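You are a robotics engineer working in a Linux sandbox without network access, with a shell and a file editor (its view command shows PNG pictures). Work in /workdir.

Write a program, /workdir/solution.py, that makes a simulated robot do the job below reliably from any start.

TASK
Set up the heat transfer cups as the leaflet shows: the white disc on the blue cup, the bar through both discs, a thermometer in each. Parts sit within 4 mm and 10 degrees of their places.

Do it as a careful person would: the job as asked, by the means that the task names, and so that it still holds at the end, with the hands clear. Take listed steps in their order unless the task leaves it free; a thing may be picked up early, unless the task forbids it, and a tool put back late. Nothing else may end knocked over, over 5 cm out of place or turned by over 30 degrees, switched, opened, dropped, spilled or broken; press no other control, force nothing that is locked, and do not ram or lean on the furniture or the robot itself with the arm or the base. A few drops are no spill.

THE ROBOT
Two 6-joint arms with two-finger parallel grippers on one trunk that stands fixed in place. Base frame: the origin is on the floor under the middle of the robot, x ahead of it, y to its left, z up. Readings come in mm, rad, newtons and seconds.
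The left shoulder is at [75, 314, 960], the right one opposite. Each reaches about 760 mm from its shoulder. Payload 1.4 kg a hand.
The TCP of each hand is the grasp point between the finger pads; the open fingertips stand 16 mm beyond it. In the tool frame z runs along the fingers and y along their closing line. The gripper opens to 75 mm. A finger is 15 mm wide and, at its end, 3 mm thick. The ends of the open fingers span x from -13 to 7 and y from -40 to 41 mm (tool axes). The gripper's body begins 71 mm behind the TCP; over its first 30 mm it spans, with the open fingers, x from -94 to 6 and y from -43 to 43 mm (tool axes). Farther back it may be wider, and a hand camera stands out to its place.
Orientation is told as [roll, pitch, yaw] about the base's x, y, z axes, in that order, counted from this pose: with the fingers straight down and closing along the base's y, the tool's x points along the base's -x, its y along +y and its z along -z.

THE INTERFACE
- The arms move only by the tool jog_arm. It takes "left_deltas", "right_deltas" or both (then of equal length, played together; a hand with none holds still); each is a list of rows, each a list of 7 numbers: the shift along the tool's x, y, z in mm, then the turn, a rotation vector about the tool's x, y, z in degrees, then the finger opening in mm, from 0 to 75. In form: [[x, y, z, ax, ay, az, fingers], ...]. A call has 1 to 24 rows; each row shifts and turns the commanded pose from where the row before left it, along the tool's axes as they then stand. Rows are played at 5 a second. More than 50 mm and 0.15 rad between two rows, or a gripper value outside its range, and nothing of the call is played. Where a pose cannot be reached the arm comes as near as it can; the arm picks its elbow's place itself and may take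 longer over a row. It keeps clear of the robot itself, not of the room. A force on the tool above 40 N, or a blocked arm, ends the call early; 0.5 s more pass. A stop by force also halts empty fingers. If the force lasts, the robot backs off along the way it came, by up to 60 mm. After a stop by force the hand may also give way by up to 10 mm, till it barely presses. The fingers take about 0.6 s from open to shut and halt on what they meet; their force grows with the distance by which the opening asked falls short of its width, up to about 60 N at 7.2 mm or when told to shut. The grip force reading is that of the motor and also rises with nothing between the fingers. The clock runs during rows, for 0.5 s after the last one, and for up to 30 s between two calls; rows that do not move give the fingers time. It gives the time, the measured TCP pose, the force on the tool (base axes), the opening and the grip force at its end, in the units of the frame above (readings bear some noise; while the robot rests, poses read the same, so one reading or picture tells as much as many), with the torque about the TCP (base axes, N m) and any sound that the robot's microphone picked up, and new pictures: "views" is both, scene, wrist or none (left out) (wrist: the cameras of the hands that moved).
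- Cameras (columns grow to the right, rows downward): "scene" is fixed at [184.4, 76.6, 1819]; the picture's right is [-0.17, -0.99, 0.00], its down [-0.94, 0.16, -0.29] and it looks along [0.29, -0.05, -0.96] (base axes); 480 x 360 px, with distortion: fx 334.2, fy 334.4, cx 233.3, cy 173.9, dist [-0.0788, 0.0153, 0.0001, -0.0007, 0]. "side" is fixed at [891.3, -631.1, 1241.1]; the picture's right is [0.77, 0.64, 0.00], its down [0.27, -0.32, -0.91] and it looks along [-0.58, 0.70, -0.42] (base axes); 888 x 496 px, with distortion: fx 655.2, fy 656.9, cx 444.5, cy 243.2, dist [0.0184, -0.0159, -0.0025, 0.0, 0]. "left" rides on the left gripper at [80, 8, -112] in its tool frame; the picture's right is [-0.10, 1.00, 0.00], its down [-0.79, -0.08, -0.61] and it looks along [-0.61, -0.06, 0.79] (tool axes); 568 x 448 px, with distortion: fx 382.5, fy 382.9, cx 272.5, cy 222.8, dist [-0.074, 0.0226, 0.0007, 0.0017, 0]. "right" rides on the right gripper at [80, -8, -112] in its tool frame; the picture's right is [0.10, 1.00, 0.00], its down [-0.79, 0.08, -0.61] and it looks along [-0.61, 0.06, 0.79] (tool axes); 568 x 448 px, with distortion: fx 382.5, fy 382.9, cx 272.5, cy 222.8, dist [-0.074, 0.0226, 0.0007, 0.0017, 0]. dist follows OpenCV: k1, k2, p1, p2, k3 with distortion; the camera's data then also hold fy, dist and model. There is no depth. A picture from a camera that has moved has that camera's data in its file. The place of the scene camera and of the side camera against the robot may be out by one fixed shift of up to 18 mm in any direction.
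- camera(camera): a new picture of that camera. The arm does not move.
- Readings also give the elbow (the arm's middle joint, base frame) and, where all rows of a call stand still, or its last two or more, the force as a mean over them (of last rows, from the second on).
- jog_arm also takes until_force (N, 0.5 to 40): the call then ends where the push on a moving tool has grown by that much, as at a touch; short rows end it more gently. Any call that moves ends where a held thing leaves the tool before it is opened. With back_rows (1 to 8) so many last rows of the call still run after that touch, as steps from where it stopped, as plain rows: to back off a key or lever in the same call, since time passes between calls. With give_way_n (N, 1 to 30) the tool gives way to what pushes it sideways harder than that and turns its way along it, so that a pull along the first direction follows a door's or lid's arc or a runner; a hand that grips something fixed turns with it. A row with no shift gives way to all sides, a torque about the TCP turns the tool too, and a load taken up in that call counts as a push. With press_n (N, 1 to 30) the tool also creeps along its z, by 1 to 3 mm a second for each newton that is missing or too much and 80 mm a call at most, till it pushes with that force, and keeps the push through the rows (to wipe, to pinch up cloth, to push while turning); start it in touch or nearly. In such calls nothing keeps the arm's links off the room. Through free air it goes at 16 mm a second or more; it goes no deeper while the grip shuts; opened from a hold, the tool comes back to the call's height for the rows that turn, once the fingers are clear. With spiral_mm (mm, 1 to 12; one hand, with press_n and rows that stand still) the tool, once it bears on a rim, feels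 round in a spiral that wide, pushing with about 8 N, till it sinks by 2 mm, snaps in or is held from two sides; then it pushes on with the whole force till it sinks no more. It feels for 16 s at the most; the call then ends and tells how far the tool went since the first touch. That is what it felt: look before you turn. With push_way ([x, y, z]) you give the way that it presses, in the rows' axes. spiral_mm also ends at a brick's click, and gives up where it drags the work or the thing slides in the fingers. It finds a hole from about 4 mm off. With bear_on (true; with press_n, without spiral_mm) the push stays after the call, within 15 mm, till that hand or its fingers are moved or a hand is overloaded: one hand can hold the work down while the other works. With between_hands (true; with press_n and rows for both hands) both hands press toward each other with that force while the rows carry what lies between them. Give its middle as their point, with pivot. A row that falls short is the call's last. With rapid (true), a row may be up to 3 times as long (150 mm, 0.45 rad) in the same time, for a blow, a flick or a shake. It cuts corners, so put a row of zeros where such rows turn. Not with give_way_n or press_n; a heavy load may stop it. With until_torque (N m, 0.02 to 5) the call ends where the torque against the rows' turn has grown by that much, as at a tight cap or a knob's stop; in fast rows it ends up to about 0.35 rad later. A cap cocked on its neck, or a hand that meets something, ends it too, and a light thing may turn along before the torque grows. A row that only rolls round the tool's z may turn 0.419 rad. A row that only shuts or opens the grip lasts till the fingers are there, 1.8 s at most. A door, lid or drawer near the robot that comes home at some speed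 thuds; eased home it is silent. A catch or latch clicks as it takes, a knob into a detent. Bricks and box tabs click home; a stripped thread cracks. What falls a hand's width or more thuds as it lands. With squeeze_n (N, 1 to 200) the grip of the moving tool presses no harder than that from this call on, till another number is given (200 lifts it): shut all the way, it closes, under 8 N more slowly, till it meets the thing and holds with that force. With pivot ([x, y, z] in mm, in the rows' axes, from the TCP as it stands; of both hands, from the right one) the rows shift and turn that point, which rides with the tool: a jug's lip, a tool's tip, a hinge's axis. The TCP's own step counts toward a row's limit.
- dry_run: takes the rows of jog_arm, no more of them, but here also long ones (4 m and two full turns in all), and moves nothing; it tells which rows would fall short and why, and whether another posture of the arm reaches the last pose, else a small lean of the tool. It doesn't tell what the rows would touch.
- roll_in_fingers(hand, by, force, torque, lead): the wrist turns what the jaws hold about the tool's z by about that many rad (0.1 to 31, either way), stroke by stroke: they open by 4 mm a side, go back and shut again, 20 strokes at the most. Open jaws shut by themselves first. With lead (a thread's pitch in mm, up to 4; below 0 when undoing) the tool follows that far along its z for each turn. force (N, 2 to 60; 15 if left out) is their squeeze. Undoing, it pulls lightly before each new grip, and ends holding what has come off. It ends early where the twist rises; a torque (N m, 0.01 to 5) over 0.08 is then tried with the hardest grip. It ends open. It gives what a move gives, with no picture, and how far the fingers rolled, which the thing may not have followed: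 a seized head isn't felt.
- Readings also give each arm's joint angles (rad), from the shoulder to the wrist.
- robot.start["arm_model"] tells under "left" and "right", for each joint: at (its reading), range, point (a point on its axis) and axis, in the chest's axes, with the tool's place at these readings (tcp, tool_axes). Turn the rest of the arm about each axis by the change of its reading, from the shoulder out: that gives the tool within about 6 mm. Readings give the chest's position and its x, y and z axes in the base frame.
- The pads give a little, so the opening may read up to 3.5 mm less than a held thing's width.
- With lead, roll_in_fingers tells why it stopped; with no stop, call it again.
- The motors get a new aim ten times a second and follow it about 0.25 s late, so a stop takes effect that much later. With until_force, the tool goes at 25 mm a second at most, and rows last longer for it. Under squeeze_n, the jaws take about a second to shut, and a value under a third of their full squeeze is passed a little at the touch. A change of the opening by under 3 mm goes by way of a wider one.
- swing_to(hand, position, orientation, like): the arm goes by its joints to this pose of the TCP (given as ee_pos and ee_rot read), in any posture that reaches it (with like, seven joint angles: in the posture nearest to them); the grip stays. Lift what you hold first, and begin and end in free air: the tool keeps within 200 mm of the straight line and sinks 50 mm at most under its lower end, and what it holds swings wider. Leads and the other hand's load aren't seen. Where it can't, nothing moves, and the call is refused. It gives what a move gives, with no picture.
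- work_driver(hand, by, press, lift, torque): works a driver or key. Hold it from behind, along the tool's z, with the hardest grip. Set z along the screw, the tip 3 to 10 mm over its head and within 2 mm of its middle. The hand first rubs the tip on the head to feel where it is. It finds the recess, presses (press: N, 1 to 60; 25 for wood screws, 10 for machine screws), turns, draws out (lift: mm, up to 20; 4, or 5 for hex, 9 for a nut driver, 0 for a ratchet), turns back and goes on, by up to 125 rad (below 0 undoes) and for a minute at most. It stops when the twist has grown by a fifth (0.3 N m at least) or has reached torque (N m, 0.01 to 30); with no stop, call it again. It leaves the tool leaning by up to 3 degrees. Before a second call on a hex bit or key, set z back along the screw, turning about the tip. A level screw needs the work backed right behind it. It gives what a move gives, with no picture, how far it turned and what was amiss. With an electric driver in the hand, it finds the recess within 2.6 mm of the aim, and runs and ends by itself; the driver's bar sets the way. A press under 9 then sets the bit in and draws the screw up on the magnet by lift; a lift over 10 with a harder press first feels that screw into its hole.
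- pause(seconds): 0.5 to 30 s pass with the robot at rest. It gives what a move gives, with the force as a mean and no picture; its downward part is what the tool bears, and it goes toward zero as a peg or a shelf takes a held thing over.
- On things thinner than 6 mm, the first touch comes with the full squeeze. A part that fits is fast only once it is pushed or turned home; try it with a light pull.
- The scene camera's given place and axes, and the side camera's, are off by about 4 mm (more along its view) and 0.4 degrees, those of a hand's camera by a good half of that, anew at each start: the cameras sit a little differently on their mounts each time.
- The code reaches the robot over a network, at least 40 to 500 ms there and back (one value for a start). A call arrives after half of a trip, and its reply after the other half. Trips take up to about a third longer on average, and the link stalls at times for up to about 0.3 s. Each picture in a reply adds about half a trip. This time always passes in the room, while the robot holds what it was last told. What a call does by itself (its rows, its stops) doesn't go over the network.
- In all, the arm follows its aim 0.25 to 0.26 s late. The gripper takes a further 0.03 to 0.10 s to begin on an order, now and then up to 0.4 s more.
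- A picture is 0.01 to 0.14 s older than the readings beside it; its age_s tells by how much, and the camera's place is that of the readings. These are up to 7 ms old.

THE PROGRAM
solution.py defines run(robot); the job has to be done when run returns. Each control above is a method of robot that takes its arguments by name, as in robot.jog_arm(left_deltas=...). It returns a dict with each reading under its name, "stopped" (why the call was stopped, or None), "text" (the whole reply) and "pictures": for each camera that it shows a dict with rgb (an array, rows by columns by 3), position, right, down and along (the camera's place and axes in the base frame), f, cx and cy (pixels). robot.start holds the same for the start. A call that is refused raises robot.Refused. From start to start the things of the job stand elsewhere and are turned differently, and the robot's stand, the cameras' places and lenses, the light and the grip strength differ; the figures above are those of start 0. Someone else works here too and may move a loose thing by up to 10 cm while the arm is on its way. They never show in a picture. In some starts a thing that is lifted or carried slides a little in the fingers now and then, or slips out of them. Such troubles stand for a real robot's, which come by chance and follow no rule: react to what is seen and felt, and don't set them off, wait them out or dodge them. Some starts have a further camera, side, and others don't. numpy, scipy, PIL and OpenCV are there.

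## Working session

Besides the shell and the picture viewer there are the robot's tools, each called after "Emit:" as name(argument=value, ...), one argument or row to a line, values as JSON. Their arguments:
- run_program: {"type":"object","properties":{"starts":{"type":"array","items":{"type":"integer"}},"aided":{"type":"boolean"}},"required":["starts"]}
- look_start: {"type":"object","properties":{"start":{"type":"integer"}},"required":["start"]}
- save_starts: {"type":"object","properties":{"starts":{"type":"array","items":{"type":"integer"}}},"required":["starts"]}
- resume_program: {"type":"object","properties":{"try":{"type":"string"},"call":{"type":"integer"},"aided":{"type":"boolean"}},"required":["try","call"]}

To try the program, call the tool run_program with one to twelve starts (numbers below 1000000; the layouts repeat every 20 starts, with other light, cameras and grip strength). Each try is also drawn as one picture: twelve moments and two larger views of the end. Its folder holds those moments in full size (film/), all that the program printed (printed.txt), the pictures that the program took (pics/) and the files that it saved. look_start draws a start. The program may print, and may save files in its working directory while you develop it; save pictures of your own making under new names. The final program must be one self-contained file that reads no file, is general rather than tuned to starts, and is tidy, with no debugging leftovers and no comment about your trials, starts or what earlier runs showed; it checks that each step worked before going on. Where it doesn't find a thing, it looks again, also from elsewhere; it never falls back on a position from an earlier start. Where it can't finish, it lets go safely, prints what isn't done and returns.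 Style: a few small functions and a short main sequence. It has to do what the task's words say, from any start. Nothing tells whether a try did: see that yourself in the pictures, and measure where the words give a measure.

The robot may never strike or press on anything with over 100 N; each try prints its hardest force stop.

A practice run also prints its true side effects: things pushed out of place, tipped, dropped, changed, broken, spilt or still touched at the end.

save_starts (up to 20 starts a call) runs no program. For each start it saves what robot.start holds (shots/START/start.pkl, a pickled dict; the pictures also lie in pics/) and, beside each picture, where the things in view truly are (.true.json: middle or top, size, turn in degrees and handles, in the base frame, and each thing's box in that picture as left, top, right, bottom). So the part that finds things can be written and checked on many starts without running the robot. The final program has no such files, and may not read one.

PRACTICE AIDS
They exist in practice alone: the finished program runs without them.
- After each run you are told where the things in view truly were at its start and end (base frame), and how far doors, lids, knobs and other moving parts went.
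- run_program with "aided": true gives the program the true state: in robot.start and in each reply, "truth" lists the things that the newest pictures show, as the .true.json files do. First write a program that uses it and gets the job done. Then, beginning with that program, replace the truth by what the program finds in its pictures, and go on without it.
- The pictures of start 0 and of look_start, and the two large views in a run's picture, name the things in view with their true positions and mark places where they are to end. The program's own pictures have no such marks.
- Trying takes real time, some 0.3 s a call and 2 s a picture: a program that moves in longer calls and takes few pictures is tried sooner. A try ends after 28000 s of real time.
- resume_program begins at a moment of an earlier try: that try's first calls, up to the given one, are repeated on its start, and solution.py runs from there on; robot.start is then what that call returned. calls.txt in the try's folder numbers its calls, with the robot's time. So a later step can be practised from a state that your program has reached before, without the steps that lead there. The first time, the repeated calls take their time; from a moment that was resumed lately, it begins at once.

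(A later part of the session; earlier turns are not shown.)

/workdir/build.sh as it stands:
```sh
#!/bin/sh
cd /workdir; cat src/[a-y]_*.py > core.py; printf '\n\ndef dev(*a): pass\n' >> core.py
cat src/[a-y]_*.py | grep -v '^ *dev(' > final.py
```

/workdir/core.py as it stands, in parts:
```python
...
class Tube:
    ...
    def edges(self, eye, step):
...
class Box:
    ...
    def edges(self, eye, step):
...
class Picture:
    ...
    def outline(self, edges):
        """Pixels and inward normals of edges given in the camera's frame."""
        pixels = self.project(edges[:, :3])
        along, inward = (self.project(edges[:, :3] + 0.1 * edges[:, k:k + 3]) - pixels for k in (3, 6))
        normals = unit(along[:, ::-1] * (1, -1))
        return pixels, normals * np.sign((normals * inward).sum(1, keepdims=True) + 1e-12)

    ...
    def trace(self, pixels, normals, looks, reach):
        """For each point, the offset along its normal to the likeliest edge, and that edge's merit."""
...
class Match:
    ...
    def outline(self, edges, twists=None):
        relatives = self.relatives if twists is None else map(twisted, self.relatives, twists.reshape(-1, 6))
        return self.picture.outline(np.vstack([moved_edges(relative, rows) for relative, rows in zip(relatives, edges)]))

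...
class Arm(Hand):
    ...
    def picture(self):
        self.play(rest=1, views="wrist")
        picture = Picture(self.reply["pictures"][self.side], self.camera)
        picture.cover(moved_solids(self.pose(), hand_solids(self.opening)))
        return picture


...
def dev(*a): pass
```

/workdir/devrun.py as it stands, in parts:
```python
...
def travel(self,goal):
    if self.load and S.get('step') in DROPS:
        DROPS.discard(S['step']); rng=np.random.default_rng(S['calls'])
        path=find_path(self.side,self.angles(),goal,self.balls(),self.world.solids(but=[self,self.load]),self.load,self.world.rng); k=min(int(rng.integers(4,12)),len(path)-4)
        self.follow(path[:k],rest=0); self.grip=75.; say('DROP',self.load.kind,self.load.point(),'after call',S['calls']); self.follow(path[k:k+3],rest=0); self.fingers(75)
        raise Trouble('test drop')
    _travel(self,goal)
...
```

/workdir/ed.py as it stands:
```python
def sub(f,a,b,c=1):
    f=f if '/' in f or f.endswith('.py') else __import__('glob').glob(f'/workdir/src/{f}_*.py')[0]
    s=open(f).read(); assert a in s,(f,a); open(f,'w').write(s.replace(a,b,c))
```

```bash
cd /workdir && export OMP_NUM_THREADS=1 OPENBLAS_NUM_THREADS=1 && cat > /tmp/e45.py <<'E'
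from ed import sub
sub('f','''    offsets, merit = picture.trace(*match.outline([edges]), edges[:, 9:], 2)
    dev("mouth", cup.kind, len(edges), np.mean(merit * (np.abs(offsets) < 1)), merit.mean())
    if np.mean(merit * (np.abs(offsets) < 1)) < 0.33:
''','''    merit = picture.trace(*match.outline([edges]), edges[:, 9:], 2)[1]
    dev("mouth", cup.kind, len(edges), merit.mean(), merit.mean())
    if merit.mean() < 0.6:
''')
E
PYTHONPATH=. python /tmp/e45.py && ./build.sh && python t25.py 2>&1 | sed 's/np.float[0-9]*//g; s/[()]//g' | grep blue; timeout 500 python t24.py 73 74 81 82 83
```

```text
blue cup [0.69, 0.76, 0.9, 0.92, 0.94, 0.94, 0.95, 0.95, 0.96, 0.97, 0.97, 0.97, 0.97, 0.97, 0.98]
73 sleeve [([708.0, 328.0, 770.0], -155.0, 180), ([464.0, 156.0, 780.0], -178.0, 0)]
   30 NEAR    28 [720. 325. 770.] az 174 t0; 33 [723. 326. 769.] az 169 t2; mouth 80 0.38 True az -6 t180 True 6s
74 blue cup [([365.0, 17.0, 775.0], 138.0, 68)]
   23 NEAR    5 [370.   6. 765.] az -77 t90; 25 [367.  12. 770.] az -69 t114; mouth 82 0.44 True az -69 t114 True 6s
   25 NEAR    11 [368.  18. 765.] az 103 t90; 44 [366.  17. 771.] az 110 t68; mouth 58 0.75 True az 110 t68 True 6s
   27 far    6 [585. -48. 765.] az 73 t90; 11 [582. -47. 770.] az 73 t90; False 5s
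   29 NEAR    12 [370.   8. 765.] az 99 t90; 14 [370.   5. 766.] az 108 t72; False 6s
81 sleeve [([485.0, 10.0, 770.0], 37.0, 90), ([390.0, 471.0, 770.0], -122.0, 0)]
   32 far    10 [392. -93. 770.] az 143 t90; 18 [469.  27. 771.] az 136 t84; False 8s
   34 far    8 [ 226. -119.  770.] az 128 t90; 20 [ 227. -121.  776.] az 129 t114; mouth 107 0.16 True az 129 t115 True 8s
   36 NEAR    27 [481.   6. 770.] az 128 t90; 34 [481.   6. 769.] az 128 t88; mouth 93 0.37 True az -52 t90 True 9s
   38 NEAR    19 [480.   6. 770.] az 128 t90; 20 [476.  11. 774.] az 127 t87; mouth 104 0.34 True az -52 t90 True 9s
81 blue cup [([670.0, -14.0, 765.0], 47.0, 90)]
   58 NEAR    31 [666. -11. 764.] az 138 t90; 32 [668. -11. 763.] az 138 t90; mouth 77 0.48 True az -42 t90 True 9s
   60 NEAR    16 [667. -11. 764.] az 137 t90; 22 [653.   5. 779.] az 136 t87; False 7s
81 blue cup [([493.0, 123.0, 777.0], -123.0, 0)]
   152 NEAR    55 [486. 123. 778.] az 131 t0; 56 [486. 123. 778.] az 120 t0; mouth 97 0.96 True az 131 t0 True 8s
82 sleeve [([337.0, 191.0, 770.0], -75.0, 0), ([582.0, 116.0, 780.0], -167.0, 0)]
   16 NEAR    73 [329. 195. 770.] az 15 t0; 74 [329. 195. 770.] az 28 t0; mouth 104 0.99 True az 14 t0 True 8s
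82 blue cup [([779.0, -366.0, 777.0], 169.0, 0)]
   29 NEAR    27 [ 780. -361.  777.] az 157 t0; 29 [ 787. -361.  769.] az 11 t1; mouth 54 0.82 True az 157 t0 True 7s
82 white cup [([561.0, 255.0, 764.0], -112.0, 90)]
   52 far    15 [477.  63. 777.] az -8 t0; 40 [446.  82. 805.] az 39 t0; False 8s
83 bar [([561.0, -40.0, 761.0], 26.0, 91)]
   66 NEAR    22 [558.  -6. 750.] az -67 t87; 56 [540. -20. 768.] az -63 t90; True 20s
   68 NEAR    11 [564.  -3. 750.] az -67 t87; 28 [545. -15. 757.] az -62 t88; True 22s
   70 NEAR    15 [534.   0. 750.] az 122 t87; 50 [536. -18. 771.] az -63 t90; False 22s
   72 NEAR    14 [565.  -4. 750.] az -68 t87; 40 [541. -17. 761.] az -61 t88; True 22s
```

```bash
cd /workdir && export OMP_NUM_THREADS=1 OPENBLAS_NUM_THREADS=1 && grep -n "leans" src/f_survey.py && cat > /tmp/e46.py <<'E'
from ed import sub
sub('f','leans = leaning[0] > 1.15 * flat[0][0] + 8','leans = leaning[0] > max(1.15 * flat[0][0] + 8, 24)')
E
PYTHONPATH=. python /tmp/e46.py && ./build.sh && time timeout 550 python t18.py 0 1 2 3
```

```text
171:    leans = leaning[0] > 1.15 * flat[0][0] + 8
172:    evidence, start = leaning if leans else flat[0]
174:    world.settle(part, None, start, spread(8, 5) if leans else standing(5, 3), level_axes(part.kind, start))
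eve 0 / 16 UP r52 c14RL r31 c1 | -75: r27 c2 | 15: l25 c3 | 105: l50 c1 | UP l56 c14RL l30 c1 | 75: l22 c3 | 90: l28 c2 | -45: r38 c0 | UP l40 c14RL l36 c1 | 135: l42 c0 | -15: l25 c17RL l36 c0 | 90: l38 c0 | UP l40 c17RL r42 c1 | 15: r42 c15RL l32 c1 | 135: l51 c2 | 105: l50 c1
cup 1 / 16 UP r60 c14RL r31 c1 | 30: r51 c15RL l22 c1 | 165: l43 c1 | 75: r51 c14RL l22 c1 | UP r48 c13RL r36 c0 | -120: l25 c1 | 0: r21 c2 | -30: r21 c2 | UP r64 c15RL r28 c2 | 165: r25 c13R l28 c0 | 15: r52 c25RL l42 c0 | 15:XX | UP l48 c14RL l18 c1 | -60: l51 c15RL l25 c1 | 150: l36 c2 | -60: r31 c14R l24 c0
bar 6 / 16 120: l12 c19 | -90: r32 c8 | -105: r32 c8 | -45: r48 c26RL r32 c8 | 30:XX | -105:XX | 150: l24 c13 | -90:XX | -120: r41 c9 | -30: r40 c27 | 90:XX | 75:XX | -75: r32 c8 | -15:XX | -135: r32 c8 | 120: r18 c15
ter 5 / 16 -75: r14 c17 | 135: r15 c28 | -15:XX | -75:XX | 180: l33 c27 | -120: r25 c26R r56 c2 | 0:XX | 45:XX | -150: l21 c9 | 90:XX | 45: r6 c70RL r17 c9 | -165: l17 c13 | 150: r25 c11 | 30: r13 c14 | 180: r25 c12 | 150: r25 c11
real	3m9.295s
user	3m8.498s
sys	0m0.583s
```

```bash
cd /workdir && sed -i "s/self.world.solids(but=\[self,self.load\]),self.load,self.world.rng)/self.world.solids(but=[self,self.load]),self.load if S['step']>3 else None,self.world.rng)/" devrun.py && cat > solution.py <<'E'
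import sys,os
sys.path.insert(0,'/workdir')
import devrun
D={84:((0,1),3),85:((0,1),4),86:((2,3),5),87:((2,3),6),88:((0,2),5),89:((1,3),6),90:((6,),99),91:((6,),99),92:((7,),99),93:((8,),99),100:((),99),107:((7,),99)}
def run(robot):
    d,u=D[int(os.getcwd().split('start')[-1])]; devrun.run(robot,drops=d,until=u)
E
cp src/* bak/src6/
```

```text
(no output)
```

Emit:
run_program(
  starts=[84,85,86,87,88,89,90,91,92,93,100,107],
  aided=true,
)

```text
start 84: the program ran to its end; ended at 545 s after 206 calls; force stops 0; side effects: none; picture: runs/018_start84/film.png
truly, at the start (base frame, mm): weighted cup holder middle [372.0, 24.0, 752.0], turned -147.0 degrees; small sleeve middle [572.0, 45.0, 770.0], turned 31.0 degrees; small white cup middle [242.0, 213.0, 777.0], turned -57.0 degrees; small black disc middle [478.0, 212.0, 749.0], turned -2.0 degrees; small sleeve middle [486.0, 326.0, 770.0], turned -92.0 degrees; small blue cup middle [424.0, -163.0, 777.0], turned -55.0 degrees; small white disc middle [319.0, -247.0, 749.0], turned -112.0 degrees; small wrapped bar middle [564.0, -244.0, 812.0], turned -72.0 degrees; short thermometer middle [539.0, -374.0, 848.0], turned -81.0 degrees; short thermometer middle [602.0, -361.0, 848.0], turned -81.0 degrees; green and blue rung middle [245.0, -640.0, 753.0], turned -176.0 degrees; thumb nut middle [385.0, -640.0, 749.0], turned -90.0 degrees; green and blue rung middle [245.0, -715.0, 753.0], turned -4.0 degrees; red and yellow rung middle [400.0, -715.0, 753.0], turned 3.0 degrees; red and yellow rung middle [245.0, -790.0, 753.0], turned 6.0 degrees; drilled block middle [569.0, -367.0, 762.0], turned -81.0 degrees
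truly, at the end (base frame, mm): weighted cup holder middle [372.0, 24.0, 752.0], turned -147.0 degrees; small sleeve middle [326.0, -6.0, 780.0], turned 60.0 degrees; small white cup middle [418.0, 53.0, 793.0], turned -100.0 degrees; small black disc middle [478.0, 212.0, 749.0], turned -2.0 degrees; small sleeve middle [418.0, 53.0, 780.0], turned 159.0 degrees; small blue cup middle [418.0, -164.0, 777.0], turned -55.0 degrees; small white disc middle [319.0, -247.0, 749.0], turned -112.0 degrees; small wrapped bar middle [564.0, -244.0, 812.0], turned -72.0 degrees; short thermometer middle [539.0, -374.0, 848.0], turned -81.0 degrees; short thermometer middle [602.0, -361.0, 848.0], turned -81.0 degrees; green and blue rung middle [245.0, -640.0, 753.0], turned -176.0 degrees; loupe middle [290.0, 620.0, 751.0], turned -70.0 degrees; green and blue rung middle [245.0, -715.0, 753.0], turned -4.0 degrees; red and yellow rung middle [245.0, -790.0, 753.0], turned 6.0 degrees; stopwatch middle [404.0, 624.0, 748.0], turned -105.0 degrees; thumb nut middle [385.0, -640.0, 749.0], turned -90.0 degrees
done
real 623 cpu 80

start 85: the program ran to its end; ended at 636 s after 180 calls; force stops 0; side effects: none; picture: runs/018_start85/film.png
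truly, at the start (base frame, mm): weighted cup holder middle [457.0, 64.0, 752.0], turned 80.0 degrees; small sleeve middle [596.0, 270.0, 770.0], turned 124.0 degrees; small white cup middle [433.0, 389.0, 777.0], turned 119.0 degrees; small black disc middle [491.0, 293.0, 749.0], turned 68.0 degrees; small sleeve middle [532.0, 400.0, 770.0], turned 160.0 degrees; small blue cup middle [591.0, 119.0, 777.0], turned -134.0 degrees; small white disc middle [511.0, -182.0, 749.0], turned -6.0 degrees; small wrapped bar middle [634.0, -153.0, 812.0], turned -81.0 degrees; short thermometer middle [430.0, -280.0, 848.0], turned -85.0 degrees; short thermometer middle [494.0, -272.0, 848.0], turned -85.0 degrees; green and blue rung middle [345.0, -590.0, 753.0], turned -176.0 degrees; drilled block middle [461.0, -275.0, 762.0], turned -85.0 degrees; loupe middle [390.0, 670.0, 751.0], turned -70.0 degrees; green and blue rung middle [345.0, -665.0, 753.0], turned -4.0 degrees; thumb nut middle [485.0, -590.0, 749.0], turned -90.0 degrees; red and yellow rung middle [345.0, -740.0, 753.0], turned 6.0 degrees
truly, at the end (base frame, mm): weighted cup holder middle [457.0, 64.0, 752.0], turned 80.0 degrees; small sleeve middle [468.0, 118.0, 780.0], turned 114.0 degrees; small white cup middle [433.0, 389.0, 777.0], turned 119.0 degrees; small black disc middle [491.0, 292.0, 750.0], turned 68.0 degrees; small sleeve middle [588.0, 393.0, 770.0], turned 142.0 degrees; small blue cup middle [591.0, 119.0, 777.0], turned -134.0 degrees; small white disc middle [511.0, -182.0, 749.0], turned -6.0 degrees; small wrapped bar middle [634.0, -153.0, 812.0], turned -81.0 degrees; short thermometer middle [430.0, -280.0, 848.0], turned -85.0 degrees; short thermometer middle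 [494.0, -272.0, 848.0], turned -85.0 degrees; green and blue rung middle [345.0, -590.0, 753.0], turned -176.0 degrees; green and blue rung middle [345.0, -665.0, 753.0], turned -4.0 degrees; loupe middle [390.0, 670.0, 751.0], turned -70.0 degrees; red and yellow rung middle [345.0, -740.0, 753.0], turned 6.0 degrees
FAILED Trouble('the right arm stopped: out of reach')
real 811 cpu 97

start 86: the program ran to its end; ended at 943 s after 348 calls; force stops 0; side effects: none; picture: runs/018_start86/film.png
truly, at the start (base frame, mm): weighted cup holder middle [339.0, 27.0, 752.0], turned -15.0 degrees; small sleeve middle [568.0, 88.0, 770.0], turned 152.0 degrees; small white cup middle [482.0, 300.0, 777.0], turned 23.0 degrees; small black disc middle [360.0, 180.0, 749.0], turned 156.0 degrees; small sleeve middle [463.0, 387.0, 770.0], turned 161.0 degrees; small blue cup middle [605.0, -249.0, 777.0], turned -98.0 degrees; small white disc middle [397.0, -137.0, 749.0], turned -68.0 degrees; small wrapped bar middle [542.0, -117.0, 812.0], turned -119.0 degrees; short thermometer middle [447.0, -268.0, 848.0], turned -94.0 degrees; short thermometer middle [511.0, -270.0, 848.0], turned -94.0 degrees; green and blue rung middle [245.0, -540.0, 753.0], turned -176.0 degrees; thumb nut middle [385.0, -540.0, 749.0], turned -90.0 degrees; green and blue rung middle [245.0, -615.0, 753.0], turned -4.0 degrees; red and yellow rung middle [400.0, -615.0, 753.0], turned 3.0 degrees; drilled block middle [478.0, -268.0, 762.0], turned -94.0 degrees; red and yellow rung middle [245.0, -690.0, 753.0], turned 6.0 degrees
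truly, at the end (base frame, mm): weighted cup holder middle [339.0, 27.0, 752.0], turned -15.0 degrees; small sleeve middle [391.0, 13.0, 780.0], turned 138.0 degrees; small white cup middle [286.0, 40.0, 793.0], turned -99.0 degrees; small black disc middle [360.0, 180.0, 749.0], turned 156.0 degrees; small sleeve middle [285.0, 40.0, 780.0], turned 30.0 degrees; small blue cup middle [390.0, 12.0, 793.0], turned 160.0 degrees; small white disc middle [390.0, 12.0, 833.0], turned 164.0 degrees; small wrapped bar middle [542.0, -117.0, 812.0], turned -119.0 degrees; short thermometer middle [447.0, -268.0, 848.0], turned -94.0 degrees; short thermometer middle [511.0, -270.0, 848.0], turned -94.0 degrees; green and blue rung middle [245.0, -615.0, 753.0], turned -4.0 degrees; green and blue rung middle [245.0, -540.0, 753.0], turned -176.0 degrees; red and yellow rung middle [245.0, -690.0, 753.0], turned 6.0 degrees; loupe middle [290.0, 720.0, 751.0], turned -70.0 degrees; thumb nut middle [385.0, -540.0, 749.0], turned -90.0 degrees; red and yellow rung middle [400.0, -615.0, 753.0], turned 3.0 degrees
done
real 1013 cpu 135

start 87: the program ran to its end; ended at 1252 s after 417 calls; force stops 0; side effects: none; picture: runs/018_start87/film.png
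truly, at the start (base frame, mm): weighted cup holder middle [456.0, -38.0, 752.0], turned 152.0 degrees; small sleeve middle [587.0, 114.0, 770.0], turned 14.0 degrees; small white cup middle [552.0, 240.0, 777.0], turned 51.0 degrees; small black disc middle [398.0, 121.0, 749.0], turned -5.0 degrees; small sleeve middle [397.0, 297.0, 770.0], turned -120.0 degrees; small blue cup middle [363.0, -344.0, 777.0], turned 161.0 degrees; small white disc middle [733.0, -327.0, 749.0], turned -106.0 degrees; small wrapped bar middle [599.0, -229.0, 812.0], turned -80.0 degrees; short thermometer middle [503.0, -350.0, 848.0], turned -93.0 degrees; short thermometer middle [567.0, -351.0, 848.0], turned -93.0 degrees; green and blue rung middle [295.0, -640.0, 753.0], turned -176.0 degrees; loupe middle [340.0, 620.0, 751.0], turned -70.0 degrees; green and blue rung middle [295.0, -715.0, 753.0], turned -4.0 degrees; thumb nut middle [435.0, -640.0, 749.0], turned -90.0 degrees; stopwatch middle [454.0, 624.0, 748.0], turned -105.0 degrees; drilled block middle [534.0, -349.0, 762.0], turned -93.0 degrees
truly, at the end (base frame, mm): weighted cup holder middle [456.0, -38.0, 752.0], turned 152.0 degrees; small sleeve middle [504.0, -63.0, 780.0], turned -26.0 degrees; small white cup middle [504.0, -62.0, 793.0], turned -63.0 degrees; small black disc middle [503.0, -62.0, 833.0], turned 151.0 degrees; small sleeve middle [406.0, -12.0, 780.0], turned -162.0 degrees; small blue cup middle [407.0, -13.0, 793.0], turned 65.0 degrees; small white disc middle [407.0, -13.0, 833.0], turned -29.0 degrees; small wrapped bar middle [599.0, -229.0, 812.0], turned -80.0 degrees; short thermometer middle [503.0, -350.0, 848.0], turned -93.0 degrees; short thermometer middle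 [567.0, -351.0, 848.0], turned -93.0 degrees; green and blue rung middle [295.0, -640.0, 753.0], turned -176.0 degrees; loupe middle [340.0, 620.0, 751.0], turned -70.0 degrees; green and blue rung middle [295.0, -715.0, 753.0], turned -4.0 degrees; red and yellow rung middle [295.0, -790.0, 753.0], turned 6.0 degrees; thumb nut middle [435.0, -640.0, 749.0], turned -90.0 degrees; stopwatch middle [454.0, 624.0, 748.0], turned -105.0 degrees
done
real 1323 cpu 154

start 88: the program ran to its end; ended at 597 s after 179 calls; force stops 0; side effects: none; picture: runs/018_start88/film.png
truly, at the start (base frame, mm): weighted cup holder middle [485.0, 343.0, 752.0], turned -90.0 degrees; small sleeve middle [231.0, 246.0, 770.0], turned 114.0 degrees; small white cup middle [498.0, 77.0, 777.0], turned -46.0 degrees; small black disc middle [308.0, 123.0, 749.0], turned 178.0 degrees; small sleeve middle [369.0, 309.0, 770.0], turned -18.0 degrees; small blue cup middle [574.0, -129.0, 777.0], turned -88.0 degrees; small white disc middle [590.0, -395.0, 749.0], turned -130.0 degrees; small wrapped bar middle [483.0, -76.0, 812.0], turned -75.0 degrees; short thermometer middle [554.0, -297.0, 848.0], turned -74.0 degrees; short thermometer middle [615.0, -276.0, 848.0], turned -74.0 degrees; green and blue rung middle [245.0, -590.0, 753.0], turned -176.0 degrees; thumb nut middle [385.0, -590.0, 749.0], turned -90.0 degrees; green and blue rung middle [245.0, -665.0, 753.0], turned -4.0 degrees; red and yellow rung middle [400.0, -665.0, 753.0], turned 3.0 degrees; red and yellow rung middle [245.0, -740.0, 753.0], turned 6.0 degrees; drilled block middle [583.0, -285.0, 762.0], turned -74.0 degrees
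truly, at the end (base frame, mm): weighted cup holder middle [485.0, 343.0, 752.0], turned -90.0 degrees; small sleeve middle [484.0, 397.0, 780.0], turned -143.0 degrees; small white cup middle [498.0, 77.0, 777.0], turned -46.0 degrees; small black disc middle [308.0, 123.0, 749.0], turned 178.0 degrees; small sleeve middle [305.0, 362.0, 770.0], turned 128.0 degrees; small blue cup middle [574.0, -129.0, 777.0], turned -88.0 degrees; small white disc middle [590.0, -395.0, 749.0], turned -130.0 degrees; small wrapped bar middle [483.0, -76.0, 812.0], turned -75.0 degrees; short thermometer middle [554.0, -297.0, 848.0], turned -74.0 degrees; short thermometer middle [615.0, -276.0, 848.0], turned -74.0 degrees; green and blue rung middle [245.0, -590.0, 753.0], turned -176.0 degrees; green and blue rung middle [245.0, -665.0, 753.0], turned -4.0 degrees; loupe middle [290.0, 670.0, 751.0], turned -70.0 degrees; red and yellow rung middle [245.0, -740.0, 753.0], turned 6.0 degrees; thumb nut middle [385.0, -590.0, 749.0], turned -90.0 degrees; stopwatch middle [404.0, 674.0, 748.0], turned -105.0 degrees
FAILED Trouble('the sleeve cannot be brought to its place')
real 564 cpu 72

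start 89: the program ran to its end; ended at 503 s after 192 calls; force stops 0; side effects: none; picture: runs/018_start89/film.png
truly, at the start (base frame, mm): weighted cup holder middle [463.0, 60.0, 752.0], turned 137.0 degrees; small sleeve middle [661.0, 233.0, 770.0], turned 178.0 degrees; small white cup middle [484.0, 367.0, 777.0], turned 111.0 degrees; small black disc middle [638.0, 340.0, 749.0], turned -127.0 degrees; small sleeve middle [502.0, 232.0, 770.0], turned -36.0 degrees; small blue cup middle [681.0, 82.0, 777.0], turned -1.0 degrees; small white disc middle [507.0, -111.0, 749.0], turned -117.0 degrees; small wrapped bar middle [640.0, -49.0, 812.0], turned -73.0 degrees; short thermometer middle [493.0, -300.0, 848.0], turned -68.0 degrees; short thermometer middle [552.0, -273.0, 848.0], turned -68.0 degrees; green and blue rung middle [395.0, -540.0, 753.0], turned -176.0 degrees; green and blue rung middle [395.0, -615.0, 753.0], turned -4.0 degrees; red and yellow rung middle [395.0, -690.0, 753.0], turned 6.0 degrees; thumb nut middle [535.0, -540.0, 749.0], turned -90.0 degrees; drilled block middle [521.0, -285.0, 762.0], turned -68.0 degrees; red and yellow rung middle [550.0, -615.0, 753.0], turned 3.0 degrees
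truly, at the end (base frame, mm): weighted cup holder middle [463.0, 60.0, 752.0], turned 137.0 degrees; small sleeve middle [502.0, 24.0, 780.0], turned -148.0 degrees; small white cup middle [502.0, 24.0, 793.0], turned 77.0 degrees; small black disc middle [638.0, 340.0, 749.0], turned -127.0 degrees; small sleeve middle [422.0, 99.0, 780.0], turned -19.0 degrees; small blue cup middle [801.0, 37.0, 765.0], turned 92.0 degrees; small white disc middle [507.0, -111.0, 749.0], turned -117.0 degrees; small wrapped bar middle [640.0, -49.0, 812.0], turned -73.0 degrees; short thermometer middle [493.0, -300.0, 848.0], turned -68.0 degrees; short thermometer middle [552.0, -273.0, 848.0], turned -68.0 degrees; green and blue rung middle [395.0, -615.0, 753.0], turned -4.0 degrees; green and blue rung middle [395.0, -540.0, 753.0], turned -176.0 degrees; red and yellow rung middle [395.0, -690.0, 753.0], turned 6.0 degrees; loupe middle [440.0, 720.0, 751.0], turned -70.0 degrees
FAILED Trouble('the blue cup is out of reach')
real 591 cpu 95

start 90: the program ran to its end; ended at 881 s after 325 calls; force stops 0; side effects: none; picture: runs/018_start90/film.png
truly, at the start (base frame, mm): weighted cup holder middle [484.0, 12.0, 752.0], turned -24.0 degrees; small sleeve middle [346.0, -143.0, 770.0], turned -14.0 degrees; small white cup middle [547.0, 183.0, 777.0], turned 7.0 degrees; small black disc middle [725.0, 191.0, 749.0], turned -113.0 degrees; small sleeve middle [418.0, 242.0, 770.0], turned 76.0 degrees; small blue cup middle [534.0, -554.0, 777.0], turned 7.0 degrees; small white disc middle [391.0, -306.0, 749.0], turned -1.0 degrees; small wrapped bar middle [535.0, -168.0, 812.0], turned -105.0 degrees; short thermometer middle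 [540.0, -399.0, 848.0], turned -100.0 degrees; short thermometer middle [603.0, -407.0, 848.0], turned -100.0 degrees; green and blue rung middle [295.0, -690.0, 753.0], turned -176.0 degrees; thumb nut middle [435.0, -690.0, 749.0], turned -90.0 degrees; green and blue rung middle [295.0, -765.0, 753.0], turned -4.0 degrees; drilled block middle [571.0, -401.0, 762.0], turned -100.0 degrees; red and yellow rung middle [450.0, -765.0, 753.0], turned 3.0 degrees; red and yellow rung middle [295.0, -840.0, 753.0], turned 6.0 degrees
truly, at the end (base frame, mm): weighted cup holder middle [484.0, 12.0, 752.0], turned -24.0 degrees; small sleeve middle [533.0, -10.0, 780.0], turned -46.0 degrees; small white cup middle [432.0, 36.0, 793.0], turned -27.0 degrees; small black disc middle [432.0, 36.0, 833.0], turned -24.0 degrees; small sleeve middle [432.0, 35.0, 780.0], turned 42.0 degrees; small blue cup middle [532.0, -10.0, 793.0], turned 42.0 degrees; small white disc middle [531.0, -9.0, 833.0], turned 156.0 degrees; small wrapped bar middle [749.0, 53.0, 794.0], turned 76.0 degrees; short thermometer middle [540.0, -399.0, 848.0], turned -100.0 degrees; short thermometer middle [603.0, -407.0, 848.0], turned -100.0 degrees; green and blue rung middle [295.0, -690.0, 753.0], turned -176.0 degrees; loupe middle [340.0, 570.0, 751.0], turned -70.0 degrees; green and blue rung middle [295.0, -765.0, 753.0], turned -4.0 degrees; red and yellow rung middle [295.0, -840.0, 753.0], turned 6.0 degrees; thumb nut middle [435.0, -690.0, 749.0], turned -90.0 degrees
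FAILED Trouble('the bar is out of reach')
real 982 cpu 137

start 91: the program ran to its end; ended at 1310 s after 357 calls; force stops 0; side effects: none; picture: runs/018_start91/film.png
truly, at the start (base frame, mm): weighted cup holder middle [433.0, 61.0, 752.0], turned 90.0 degrees; small sleeve middle [442.0, 254.0, 770.0], turned 10.0 degrees; small white cup middle [575.0, 217.0, 777.0], turned -174.0 degrees; small black disc middle [575.0, 329.0, 749.0], turned 74.0 degrees; small sleeve middle [361.0, 483.0, 770.0], turned 32.0 degrees; small blue cup middle [351.0, -121.0, 777.0], turned 3.0 degrees; small white disc middle [381.0, -229.0, 749.0], turned -86.0 degrees; small wrapped bar middle [564.0, -112.0, 812.0], turned -79.0 degrees; short thermometer middle [498.0, -276.0, 848.0], turned -111.0 degrees; short thermometer middle [559.0, -297.0, 848.0], turned -111.0 degrees; green and blue rung middle [295.0, -540.0, 753.0], turned -176.0 degrees; green and blue rung middle [295.0, -615.0, 753.0], turned -4.0 degrees; thumb nut middle [435.0, -540.0, 749.0], turned -90.0 degrees; red and yellow rung middle [450.0, -615.0, 753.0], turned 3.0 degrees; red and yellow rung middle [295.0, -690.0, 753.0], turned 6.0 degrees; drilled block middle [528.0, -285.0, 762.0], turned -111.0 degrees
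truly, at the end (base frame, mm): weighted cup holder middle [433.0, 61.0, 752.0], turned 90.0 degrees; small sleeve middle [433.0, 6.0, 780.0], turned -31.0 degrees; small white cup middle [432.0, 7.0, 793.0], turned 148.0 degrees; small black disc middle [432.0, 7.0, 833.0], turned 91.0 degrees; small sleeve middle [432.0, 115.0, 780.0], turned 6.0 degrees; small blue cup middle [432.0, 115.0, 793.0], turned -52.0 degrees; small white disc middle [431.0, 116.0, 833.0], turned -89.0 degrees; small wrapped bar middle [644.0, -56.0, 796.0], turned -73.0 degrees; short thermometer middle [498.0, -276.0, 848.0], turned -111.0 degrees; short thermometer middle [559.0, -297.0, 848.0], turned -111.0 degrees; green and blue rung middle [295.0, -615.0, 753.0], turned -4.0 degrees; green and blue rung middle [295.0, -540.0, 753.0], turned -176.0 degrees; red and yellow rung middle [295.0, -690.0, 753.0], turned 6.0 degrees; loupe middle [340.0, 720.0, 751.0], turned -70.0 degrees; thumb nut middle [435.0, -540.0, 749.0], turned -90.0 degrees; red and yellow rung middle [450.0, -615.0, 753.0], turned 3.0 degrees
FAILED Trouble('the bar is out of reach')
real 1451 cpu 365

start 92: the program ran to its end; ended at 1061 s after 359 calls; force stops 0; side effects: none; picture: runs/018_start92/film.png
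truly, at the start (base frame, mm): weighted cup holder middle [387.0, 42.0, 752.0], turned 85.0 degrees; small sleeve middle [328.0, 318.0, 770.0], turned 38.0 degrees; small white cup middle [507.0, 111.0, 777.0], turned 47.0 degrees; small black disc middle [478.0, 297.0, 749.0], turned -65.0 degrees; small sleeve middle [597.0, 399.0, 770.0], turned 61.0 degrees; small blue cup middle [604.0, -119.0, 777.0], turned -176.0 degrees; small white disc middle [295.0, -182.0, 749.0], turned 174.0 degrees; small wrapped bar middle [505.0, -121.0, 812.0], turned -91.0 degrees; short thermometer middle [481.0, -272.0, 848.0], turned -81.0 degrees; short thermometer middle [544.0, -260.0, 848.0], turned -81.0 degrees; green and blue rung middle [245.0, -540.0, 753.0], turned -176.0 degrees; thumb nut middle [385.0, -540.0, 749.0], turned -90.0 degrees; green and blue rung middle [245.0, -615.0, 753.0], turned -4.0 degrees; red and yellow rung middle [400.0, -615.0, 753.0], turned 3.0 degrees; red and yellow rung middle [245.0, -690.0, 753.0], turned 6.0 degrees; red and yellow rung middle [400.0, -690.0, 753.0], turned 174.0 degrees
truly, at the end (base frame, mm): weighted cup holder middle [387.0, 42.0, 752.0], turned 85.0 degrees; small sleeve middle [381.0, -12.0, 780.0], turned 84.0 degrees; small white cup middle [381.0, -13.0, 793.0], turned -3.0 degrees; small black disc middle [381.0, -14.0, 833.0], turned 85.0 degrees; small sleeve middle [390.0, 97.0, 780.0], turned 17.0 degrees; small blue cup middle [389.0, 96.0, 793.0], turned -163.0 degrees; small white disc middle [390.0, 96.0, 833.0], turned -96.0 degrees; small wrapped bar middle [385.0, 41.0, 824.0], turned -94.0 degrees; short thermometer middle [495.0, -308.0, 783.0], turned 66.0 degrees; short thermometer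 middle [545.0, -260.0, 848.0], turned -81.0 degrees; green and blue rung middle [245.0, -615.0, 753.0], turned -4.0 degrees; green and blue rung middle [245.0, -540.0, 753.0], turned -176.0 degrees; red and yellow rung middle [245.0, -690.0, 753.0], turned 6.0 degrees; loupe middle [290.0, 720.0, 751.0], turned -70.0 degrees; thumb nut middle [385.0, -540.0, 749.0], turned -90.0 degrees; red and yellow rung middle [400.0, -615.0, 753.0], turned 3.0 degrees
FAILED Trouble('the thermometer is out of reach')
real 1252 cpu 229

start 93: the program ran to its end; ended at 1566 s after 539 calls; force stops 0; side effects: none; picture: runs/018_start93/film.png
truly, at the start (base frame, mm): weighted cup holder middle [518.0, 82.0, 752.0], turned -95.0 degrees; small sleeve middle [496.0, 264.0, 770.0], turned 7.0 degrees; small white cup middle [626.0, 95.0, 777.0], turned 55.0 degrees; small black disc middle [571.0, 363.0, 749.0], turned 20.0 degrees; small sleeve middle [364.0, 314.0, 770.0], turned -179.0 degrees; small blue cup middle [390.0, -228.0, 777.0], turned 47.0 degrees; small white disc middle [365.0, 129.0, 749.0], turned 167.0 degrees; small wrapped bar middle [500.0, -126.0, 812.0], turned -99.0 degrees; short thermometer middle [503.0, -278.0, 848.0], turned -122.0 degrees; short thermometer middle [559.0, -309.0, 848.0], turned -122.0 degrees; green and blue rung middle [295.0, -540.0, 753.0], turned -176.0 degrees; thumb nut middle [435.0, -540.0, 749.0], turned -90.0 degrees; green and blue rung middle [295.0, -615.0, 753.0], turned -4.0 degrees; red and yellow rung middle [450.0, -615.0, 753.0], turned 3.0 degrees; red and yellow rung middle [295.0, -690.0, 753.0], turned 6.0 degrees; drilled block middle [531.0, -291.0, 762.0], turned -122.0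 degrees
truly, at the end (base frame, mm): weighted cup holder middle [518.0, 82.0, 752.0], turned -95.0 degrees; small sleeve middle [514.0, 27.0, 780.0], turned -26.0 degrees; small white cup middle [523.0, 137.0, 793.0], turned 58.0 degrees; small black disc middle [524.0, 137.0, 833.0], turned -96.0 degrees; small sleeve middle [523.0, 137.0, 780.0], turned 162.0 degrees; small blue cup middle [514.0, 28.0, 793.0], turned 33.0 degrees; small white disc middle [514.0, 28.0, 833.0], turned 86.0 degrees; small wrapped bar middle [518.0, 83.0, 824.0], turned -95.0 degrees; short thermometer middle [526.0, 148.0, 860.0], turned -109.0 degrees; short thermometer middle [513.0, 17.0, 860.0], turned -75.0 degrees; green and blue rung middle [295.0, -615.0, 753.0], turned -4.0 degrees; green and blue rung middle [295.0, -540.0, 753.0], turned -176.0 degrees; red and yellow rung middle [295.0, -690.0, 753.0], turned 6.0 degrees; loupe middle [340.0, 720.0, 751.0], turned -70.0 degrees; thumb nut middle [435.0, -540.0, 749.0], turned -90.0 degrees; red and yellow rung middle [450.0, -615.0, 753.0], turned 3.0 degrees
done
real 1770 cpu 221

start 100: the program ran to its end; ended at 1250 s after 494 calls; force stops 0; side effects: none; picture: runs/018_start100/film.png
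truly, at the start (base frame, mm): weighted cup holder middle [501.0, 102.0, 752.0], turned -46.0 degrees; small sleeve middle [351.0, 14.0, 770.0], turned -15.0 degrees; small white cup middle [586.0, 284.0, 777.0], turned 159.0 degrees; small black disc middle [508.0, 376.0, 749.0], turned -45.0 degrees; small sleeve middle [418.0, 307.0, 770.0], turned -140.0 degrees; small blue cup middle [625.0, -106.0, 777.0], turned -58.0 degrees; small white disc middle [462.0, -34.0, 749.0], turned -31.0 degrees; small wrapped bar middle [680.0, -5.0, 812.0], turned -37.0 degrees; short thermometer middle [739.0, -136.0, 848.0], turned -61.0 degrees; short thermometer middle [794.0, -103.0, 848.0], turned -61.0 degrees; stopwatch middle [22.0, 550.0, 748.0], turned -60.0 degrees
truly, at the end (base frame, mm): weighted cup holder middle [501.0, 102.0, 752.0], turned -46.0 degrees; small sleeve middle [539.0, 62.0, 780.0], turned 81.0 degrees; small white cup middle [462.0, 141.0, 793.0], turned 148.0 degrees; small black disc middle [462.0, 141.0, 833.0], turned -47.0 degrees; small sleeve middle [462.0, 141.0, 780.0], turned -160.0 degrees; small blue cup middle [539.0, 62.0, 793.0], turned -18.0 degrees; small white disc middle [539.0, 62.0, 833.0], turned 133.0 degrees; small wrapped bar middle [500.0, 102.0, 824.0], turned -45.0 degrees; short thermometer middle [546.0, 54.0, 860.0], turned -37.0 degrees; short thermometer middle [456.0, 148.0, 860.0], turned -32.0 degrees; stopwatch middle [22.0, 550.0, 748.0], turned -60.0 degrees
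done
real 1484 cpu 189

start 107: the program ran to its end; ended at 1726 s after 521 calls; force stops 0; side effects: none; picture: runs/018_start107/film.png
truly, at the start (base frame, mm): weighted cup holder middle [456.0, -38.0, 752.0], turned 152.0 degrees; small sleeve middle [587.0, 114.0, 770.0], turned 14.0 degrees; small white cup middle [552.0, 240.0, 777.0], turned 51.0 degrees; small black disc middle [398.0, 121.0, 749.0], turned -5.0 degrees; small sleeve middle [397.0, 297.0, 770.0], turned -120.0 degrees; small blue cup middle [363.0, -344.0, 777.0], turned 161.0 degrees; small white disc middle [733.0, -327.0, 749.0], turned -106.0 degrees; small wrapped bar middle [599.0, -229.0, 812.0], turned -80.0 degrees; short thermometer middle [503.0, -350.0, 848.0], turned -93.0 degrees; short thermometer middle [567.0, -351.0, 848.0], turned -93.0 degrees; green and blue rung middle [295.0, -640.0, 753.0], turned -176.0 degrees; loupe middle [340.0, 620.0, 751.0], turned -70.0 degrees; green and blue rung middle [295.0, -715.0, 753.0], turned -4.0 degrees; thumb nut middle [435.0, -640.0, 749.0], turned -90.0 degrees; stopwatch middle [454.0, 624.0, 748.0], turned -105.0 degrees; drilled block middle [534.0, -349.0, 762.0], turned -93.0 degrees
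truly, at the end (base frame, mm): weighted cup holder middle [456.0, -38.0, 752.0], turned 152.0 degrees; small sleeve middle [503.0, -64.0, 780.0], turned -28.0 degrees; small white cup middle [503.0, -65.0, 793.0], turned 14.0 degrees; small black disc middle [503.0, -65.0, 833.0], turned 155.0 degrees; small sleeve middle [406.0, -13.0, 780.0], turned -166.0 degrees; small blue cup middle [406.0, -14.0, 793.0], turned -158.0 degrees; small white disc middle [405.0, -14.0, 833.0], turned -30.0 degrees; small wrapped bar middle [453.0, -40.0, 824.0], turned -28.0 degrees; short thermometer middle [503.0, -389.0, 784.0], turned 53.0 degrees; short thermometer middle [568.0, -352.0, 848.0], turned -91.0 degrees; green and blue rung middle [295.0, -640.0, 753.0], turned -176.0 degrees; loupe middle [340.0, 620.0, 751.0], turned -70.0 degrees; green and blue rung middle [295.0, -715.0, 753.0], turned -4.0 degrees; red and yellow rung middle [295.0, -790.0, 753.0], turned 6.0 degrees; thumb nut middle [435.0, -640.0, 749.0], turned -90.0 degrees; stopwatch middle [454.0, 624.0, 748.0], turned -105.0 degrees
FAILED Trouble('the thermometer is not recognised')
real 1745 cpu 356
```

```bash
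cd /workdir && ls && cat build.sh && cat res.sh && cat sm.sh && cat devrun.py && cat solution.py && wc -l src/*.py
```

```text
__pycache__
armv.py
bak
build.sh
calib.py
chk.py
core.py
dat.py
dbg.py
devrun.py
ed.py
ex.py
final.py
kin.py
model.py
mont.py
off.py
pics
plan1.py
plan2.py
plan3.py
res.sh
rl.py
runs
shots
sm.sh
solution.py
src
st1.py
st2.py
start0
t1.py
t10.py
t11.py
t12.py
t13.py
t14.py
t15.py
t16.py
t17.py
t18.py
t19.py
t2.py
t20.py
t21.py
t22.py
t23.py
t24.py
t25.py
t3.out
t3.py
t4.py
t5.py
t6.py
t7.py
t8.py
t9.py
tr.py
v
#!/bin/sh
cd /workdir; cat src/[a-y]_*.py > core.py; printf '\n\ndef dev(*a): pass\n' >> core.py
cat src/[a-y]_*.py | grep -v '^ *dev(' > final.py
#!/bin/sh
# res.sh RUN STEP [UNTIL]
cat > /workdir/solution.py <<F
import sys
sys.path.insert(0,'/workdir')
import devrun
def run(robot): devrun.run(robot,${1:+resume='/workdir/runs/$1/step$2.pkl',}until=${3:-99})
F
[ -n "$1" ] && grep "STEP $2" /workdir/runs/$1/log.txt; date
#!/bin/sh
# summary of troubles in runs
for d in /workdir/runs/$1*; do echo "## $(basename $d)"; grep -E 'TROUBLE|TEXT|missing|RELAY|Error' $d/log.txt | sed 's/ c[0-9]* / /' | cut -c1-${2:-200} | uniq -c | head -${3:-14}; done
"""development wrapper: logging, overlays, checkpoints"""
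import sys,os,pickle,time,traceback
os.environ['OMP_NUM_THREADS']=os.environ['OPENBLAS_NUM_THREADS']='1'
import core
from core import *
from dbg import draw,KIND
cv2.setNumThreads(1)
np.set_printoptions(precision=1,suppress=True,linewidth=170)
LOG=open('log.txt','w',buffering=1)
def say(*a): print(*a,file=LOG)
S=dict(calls=0,n=0,ms=[],t=0,truth=None,trims=[])
class Spy:
    def __init__(s,r): s.r=r; s.start=r.start; s.Refused=r.Refused
    def __getattr__(s,k):
        f=getattr(s.r,k)
        def g(**kw):
            S['calls']+=1; r=f(**kw); S['t']=r.get('time',S['t'])
            if r.get('truth'): S['truth']=r['truth']
            ex=[l for l in r['text'].split('\n') if l and not l.startswith(('left','right','chest','time','truth'))]
            if (ex and k!='camera' and not r['pictures']) or r.get('stopped') or 'sound' in r['text']: say('  TEXT',S['calls'],r.get('stopped'),ex)
            return r
        return g
class P(pickle.Pickler):
    def persistent_id(s,o): return 'robot' if isinstance(o,Spy) else None
def save(name,obj):
    with open(name,'wb') as f: P(f).dump(obj)
def load(name,robot=None):
    class U(pickle.Unpickler):
        def persistent_load(s,p): return robot
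    return U(open(name,'rb')).load()
def rel(part,seat):
    D=inv(seat.pose())@part.pose(); return f'xyz {(part.pose()-seat.pose())[:3,3]} rot {rotvec(D)/DEG}'
def short(k): return k[:2]+k[-3:-2] if ' ' in k else k[:3]
def desc(m): return ('' if m.ok else 'NO')+f'[{m.worth():.2f} s{m.surprise:.0f}] '+','.join(f'{short(t.kind)} {s/max(n,1):.2f}/{n:.0f}' for t,s,n in zip(m.things,m.scores,m.counts) if n>11)
def dev(t,*a):
    if t=='hit': return
    if t=='trim': S['trims'].append(np.linalg.norm(a[1])); return
    if S['trims'] and t not in('fit','match','miss'): say('   trim',np.array(S['trims'])); S['trims']=[]
    if t=='fit': a[0].debug=a[1:]
    elif t in('match','miss'): a[0].ok=t=='match'; S['ms'].append(a[0])
    elif t=='picture':
        b,pic=a; S['n']+=1; ms=[m for m in S['ms'] if m.counts.sum()>11]; S['ms']=[]
        cv2.imwrite(f'o{S["n"]:03d}.jpg',draw(pic,ms,2)[::-1,::-1] if pic.camera.parent else draw(pic,ms,2,True),[1,88])
        say(f'pic {S["n"]} c{S["calls"]} t{S["t"]:.0f}',getattr(pic.camera.parent,'side','scene'),' | '.join(map(desc,ms)))
    elif t=='slot': say(f'pic  slot {a[0].kind} {a[1]/DEG:.0f} {a[2]:.2f}/{a[3]:.2f}')
    elif t=='label': say('pic  label',a[0],len(a[1]),np.median(a[1],0) if len(a[1]) else '')
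    elif t=='plan':
        part,arm,g,c,direct=a; say(f'PLAN {part.kind} {part.point()} yaw {yaw_of(part.pose())/DEG:.0f} {arm.side} pitch {np.degrees(np.arccos(-g[2,2])):.0f} cost {c:.1f}', 'direct' if direct else 'RELAY')
    elif t=='grip':
        arm,part=a; say(f'  grip c{S["calls"]} opening {arm.opening} force',arm.reply[arm.side+'_gripper_force'],'point',apply(inv(arm.pose())@part.pose(),HOLDS[part.kind][0]*Z[None])[0])
    elif t=='hover':
        b,arm,part,seat=a; say(f'  hover c{S["calls"]}',rel(part,seat),f'sd {doubt_of(b,part,seat):.2f} point',apply(part.local,HOLDS[part.kind][0]*Z[None])[0])
    elif t=='lower':
        arm,part,seat,h=a; say(f'    lower {h:.1f}',rel(part,seat),'F',np.array(arm.reply[arm.side+'_contact_force']))
    elif t=='placed':
        say('PLACED',a[1].kind,rel(a[1],a[2]),'at',a[1].point())
        if S['truth']: say('   truth',[(x['centre'],x['foot_top_z'],x['yaw'],x.get('tilt')) for x in S['truth'] if KIND.get(x['name'])==a[1].kind])
    elif t=='trial': pass
    elif t=='seek':
        tr=a[1]; say('  seek',a[0].kind,*[f'{e:.0f} {apply(p,MIDDLES[a[0].kind][None])[0]} az {np.degrees(np.arctan2(p[1,2],p[0,2])):.0f} tilt {tilt_of(p)/DEG:.0f};' for e,p in tr[:1]+[x for x in tr if x[1][:3,2]@tr[0][1][:3,2]<.9][:1]+[a[2]]])
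        if S['truth']: say('   truth',[(x['centre'],x['yaw'],x.get('tilt')) for x in S['truth'] if KIND.get(x['name'])==a[0].kind])
    elif t=='before': save(f'b{S["n"]+1:03d}.pkl',(a[0],a[1].camera,a[2]))
    elif t=='trouble': say('TROUBLE',f'c{S["calls"]}',*a,'@',[f'{f.name}:{f.lineno}' for f in traceback.extract_tb(a[0].__traceback__)][1:])
    else: say(' ',t,*a)
core.dev=dev
DROPS=set()
_travel=Arm.travel
def travel(self,goal):
    if self.load and S.get('step') in DROPS:
        DROPS.discard(S['step']); rng=np.random.default_rng(S['calls'])
        path=find_path(self.side,self.angles(),goal,self.balls(),self.world.solids(but=[self,self.load]),self.load if S['step']>3 else None,self.world.rng); k=min(int(rng.integers(4,12)),len(path)-4)
        self.follow(path[:k],rest=0); self.grip=75.; say('DROP',self.load.kind,self.load.point(),'after call',S['calls']); self.follow(path[k:k+3],rest=0); self.fingers(75)
        raise Trouble('test drop')
    _travel(self,goal)
Arm.travel=travel
def run(robot,resume=None,until=99,drops=(),order=None):
    DROPS.update(drops)
    spy=Spy(robot); t0=time.time(); bench=None
    try:
        if resume: bench,steps,first,S['calls']=load(resume,spy)
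        else:
            bench=Bench(spy); get_bearings(bench); steps=steps_of(bench); first=0
            say('FOUND',*[f'{short(t.kind)} {t.point()[:2]} {yaw_of(t.pose())/DEG:.0f};' for t in bench.things])
        for i in range(first,min(until,len(steps))):
            save(f'step{i}.pkl',(bench,steps,i,S['calls'])); say(f'=== STEP {i} after call {S["calls"]} t {S["t"]:.0f} real {time.time()-t0:.0f}')
            S['step']=i; fit_part(bench,*steps[i])
        clear_hands(bench)
        print('done')
    except Exception as e:
        say(traceback.format_exc()); print('FAILED',repr(e)); save('fail.pkl',bench); clear_hands(bench)
    print(f'real {time.time()-t0:.0f} cpu {time.process_time():.0f}')
import sys,os
sys.path.insert(0,'/workdir')
import devrun
D={84:((0,1),3),85:((0,1),4),86:((2,3),5),87:((2,3),6),88:((0,2),5),89:((1,3),6),90:((6,),99),91:((6,),99),92:((7,),99),93:((8,),99),100:((),99),107:((7,),99)}
def run(robot):
    d,u=D[int(os.getcwd().split('start')[-1])]; devrun.run(robot,drops=d,until=u)
  161 src/a_geom.py
  125 src/b_shapes.py
   37 src/c_parts.py
  139 src/d_vision.py
  295 src/e_world.py
  198 src/f_survey.py
   98 src/g_room.py
  129 src/h_arm.py
  276 src/i_look.py
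  131 src/j_plan.py
  317 src/k_hands.py
   38 src/m_main.py
 1944 total
```

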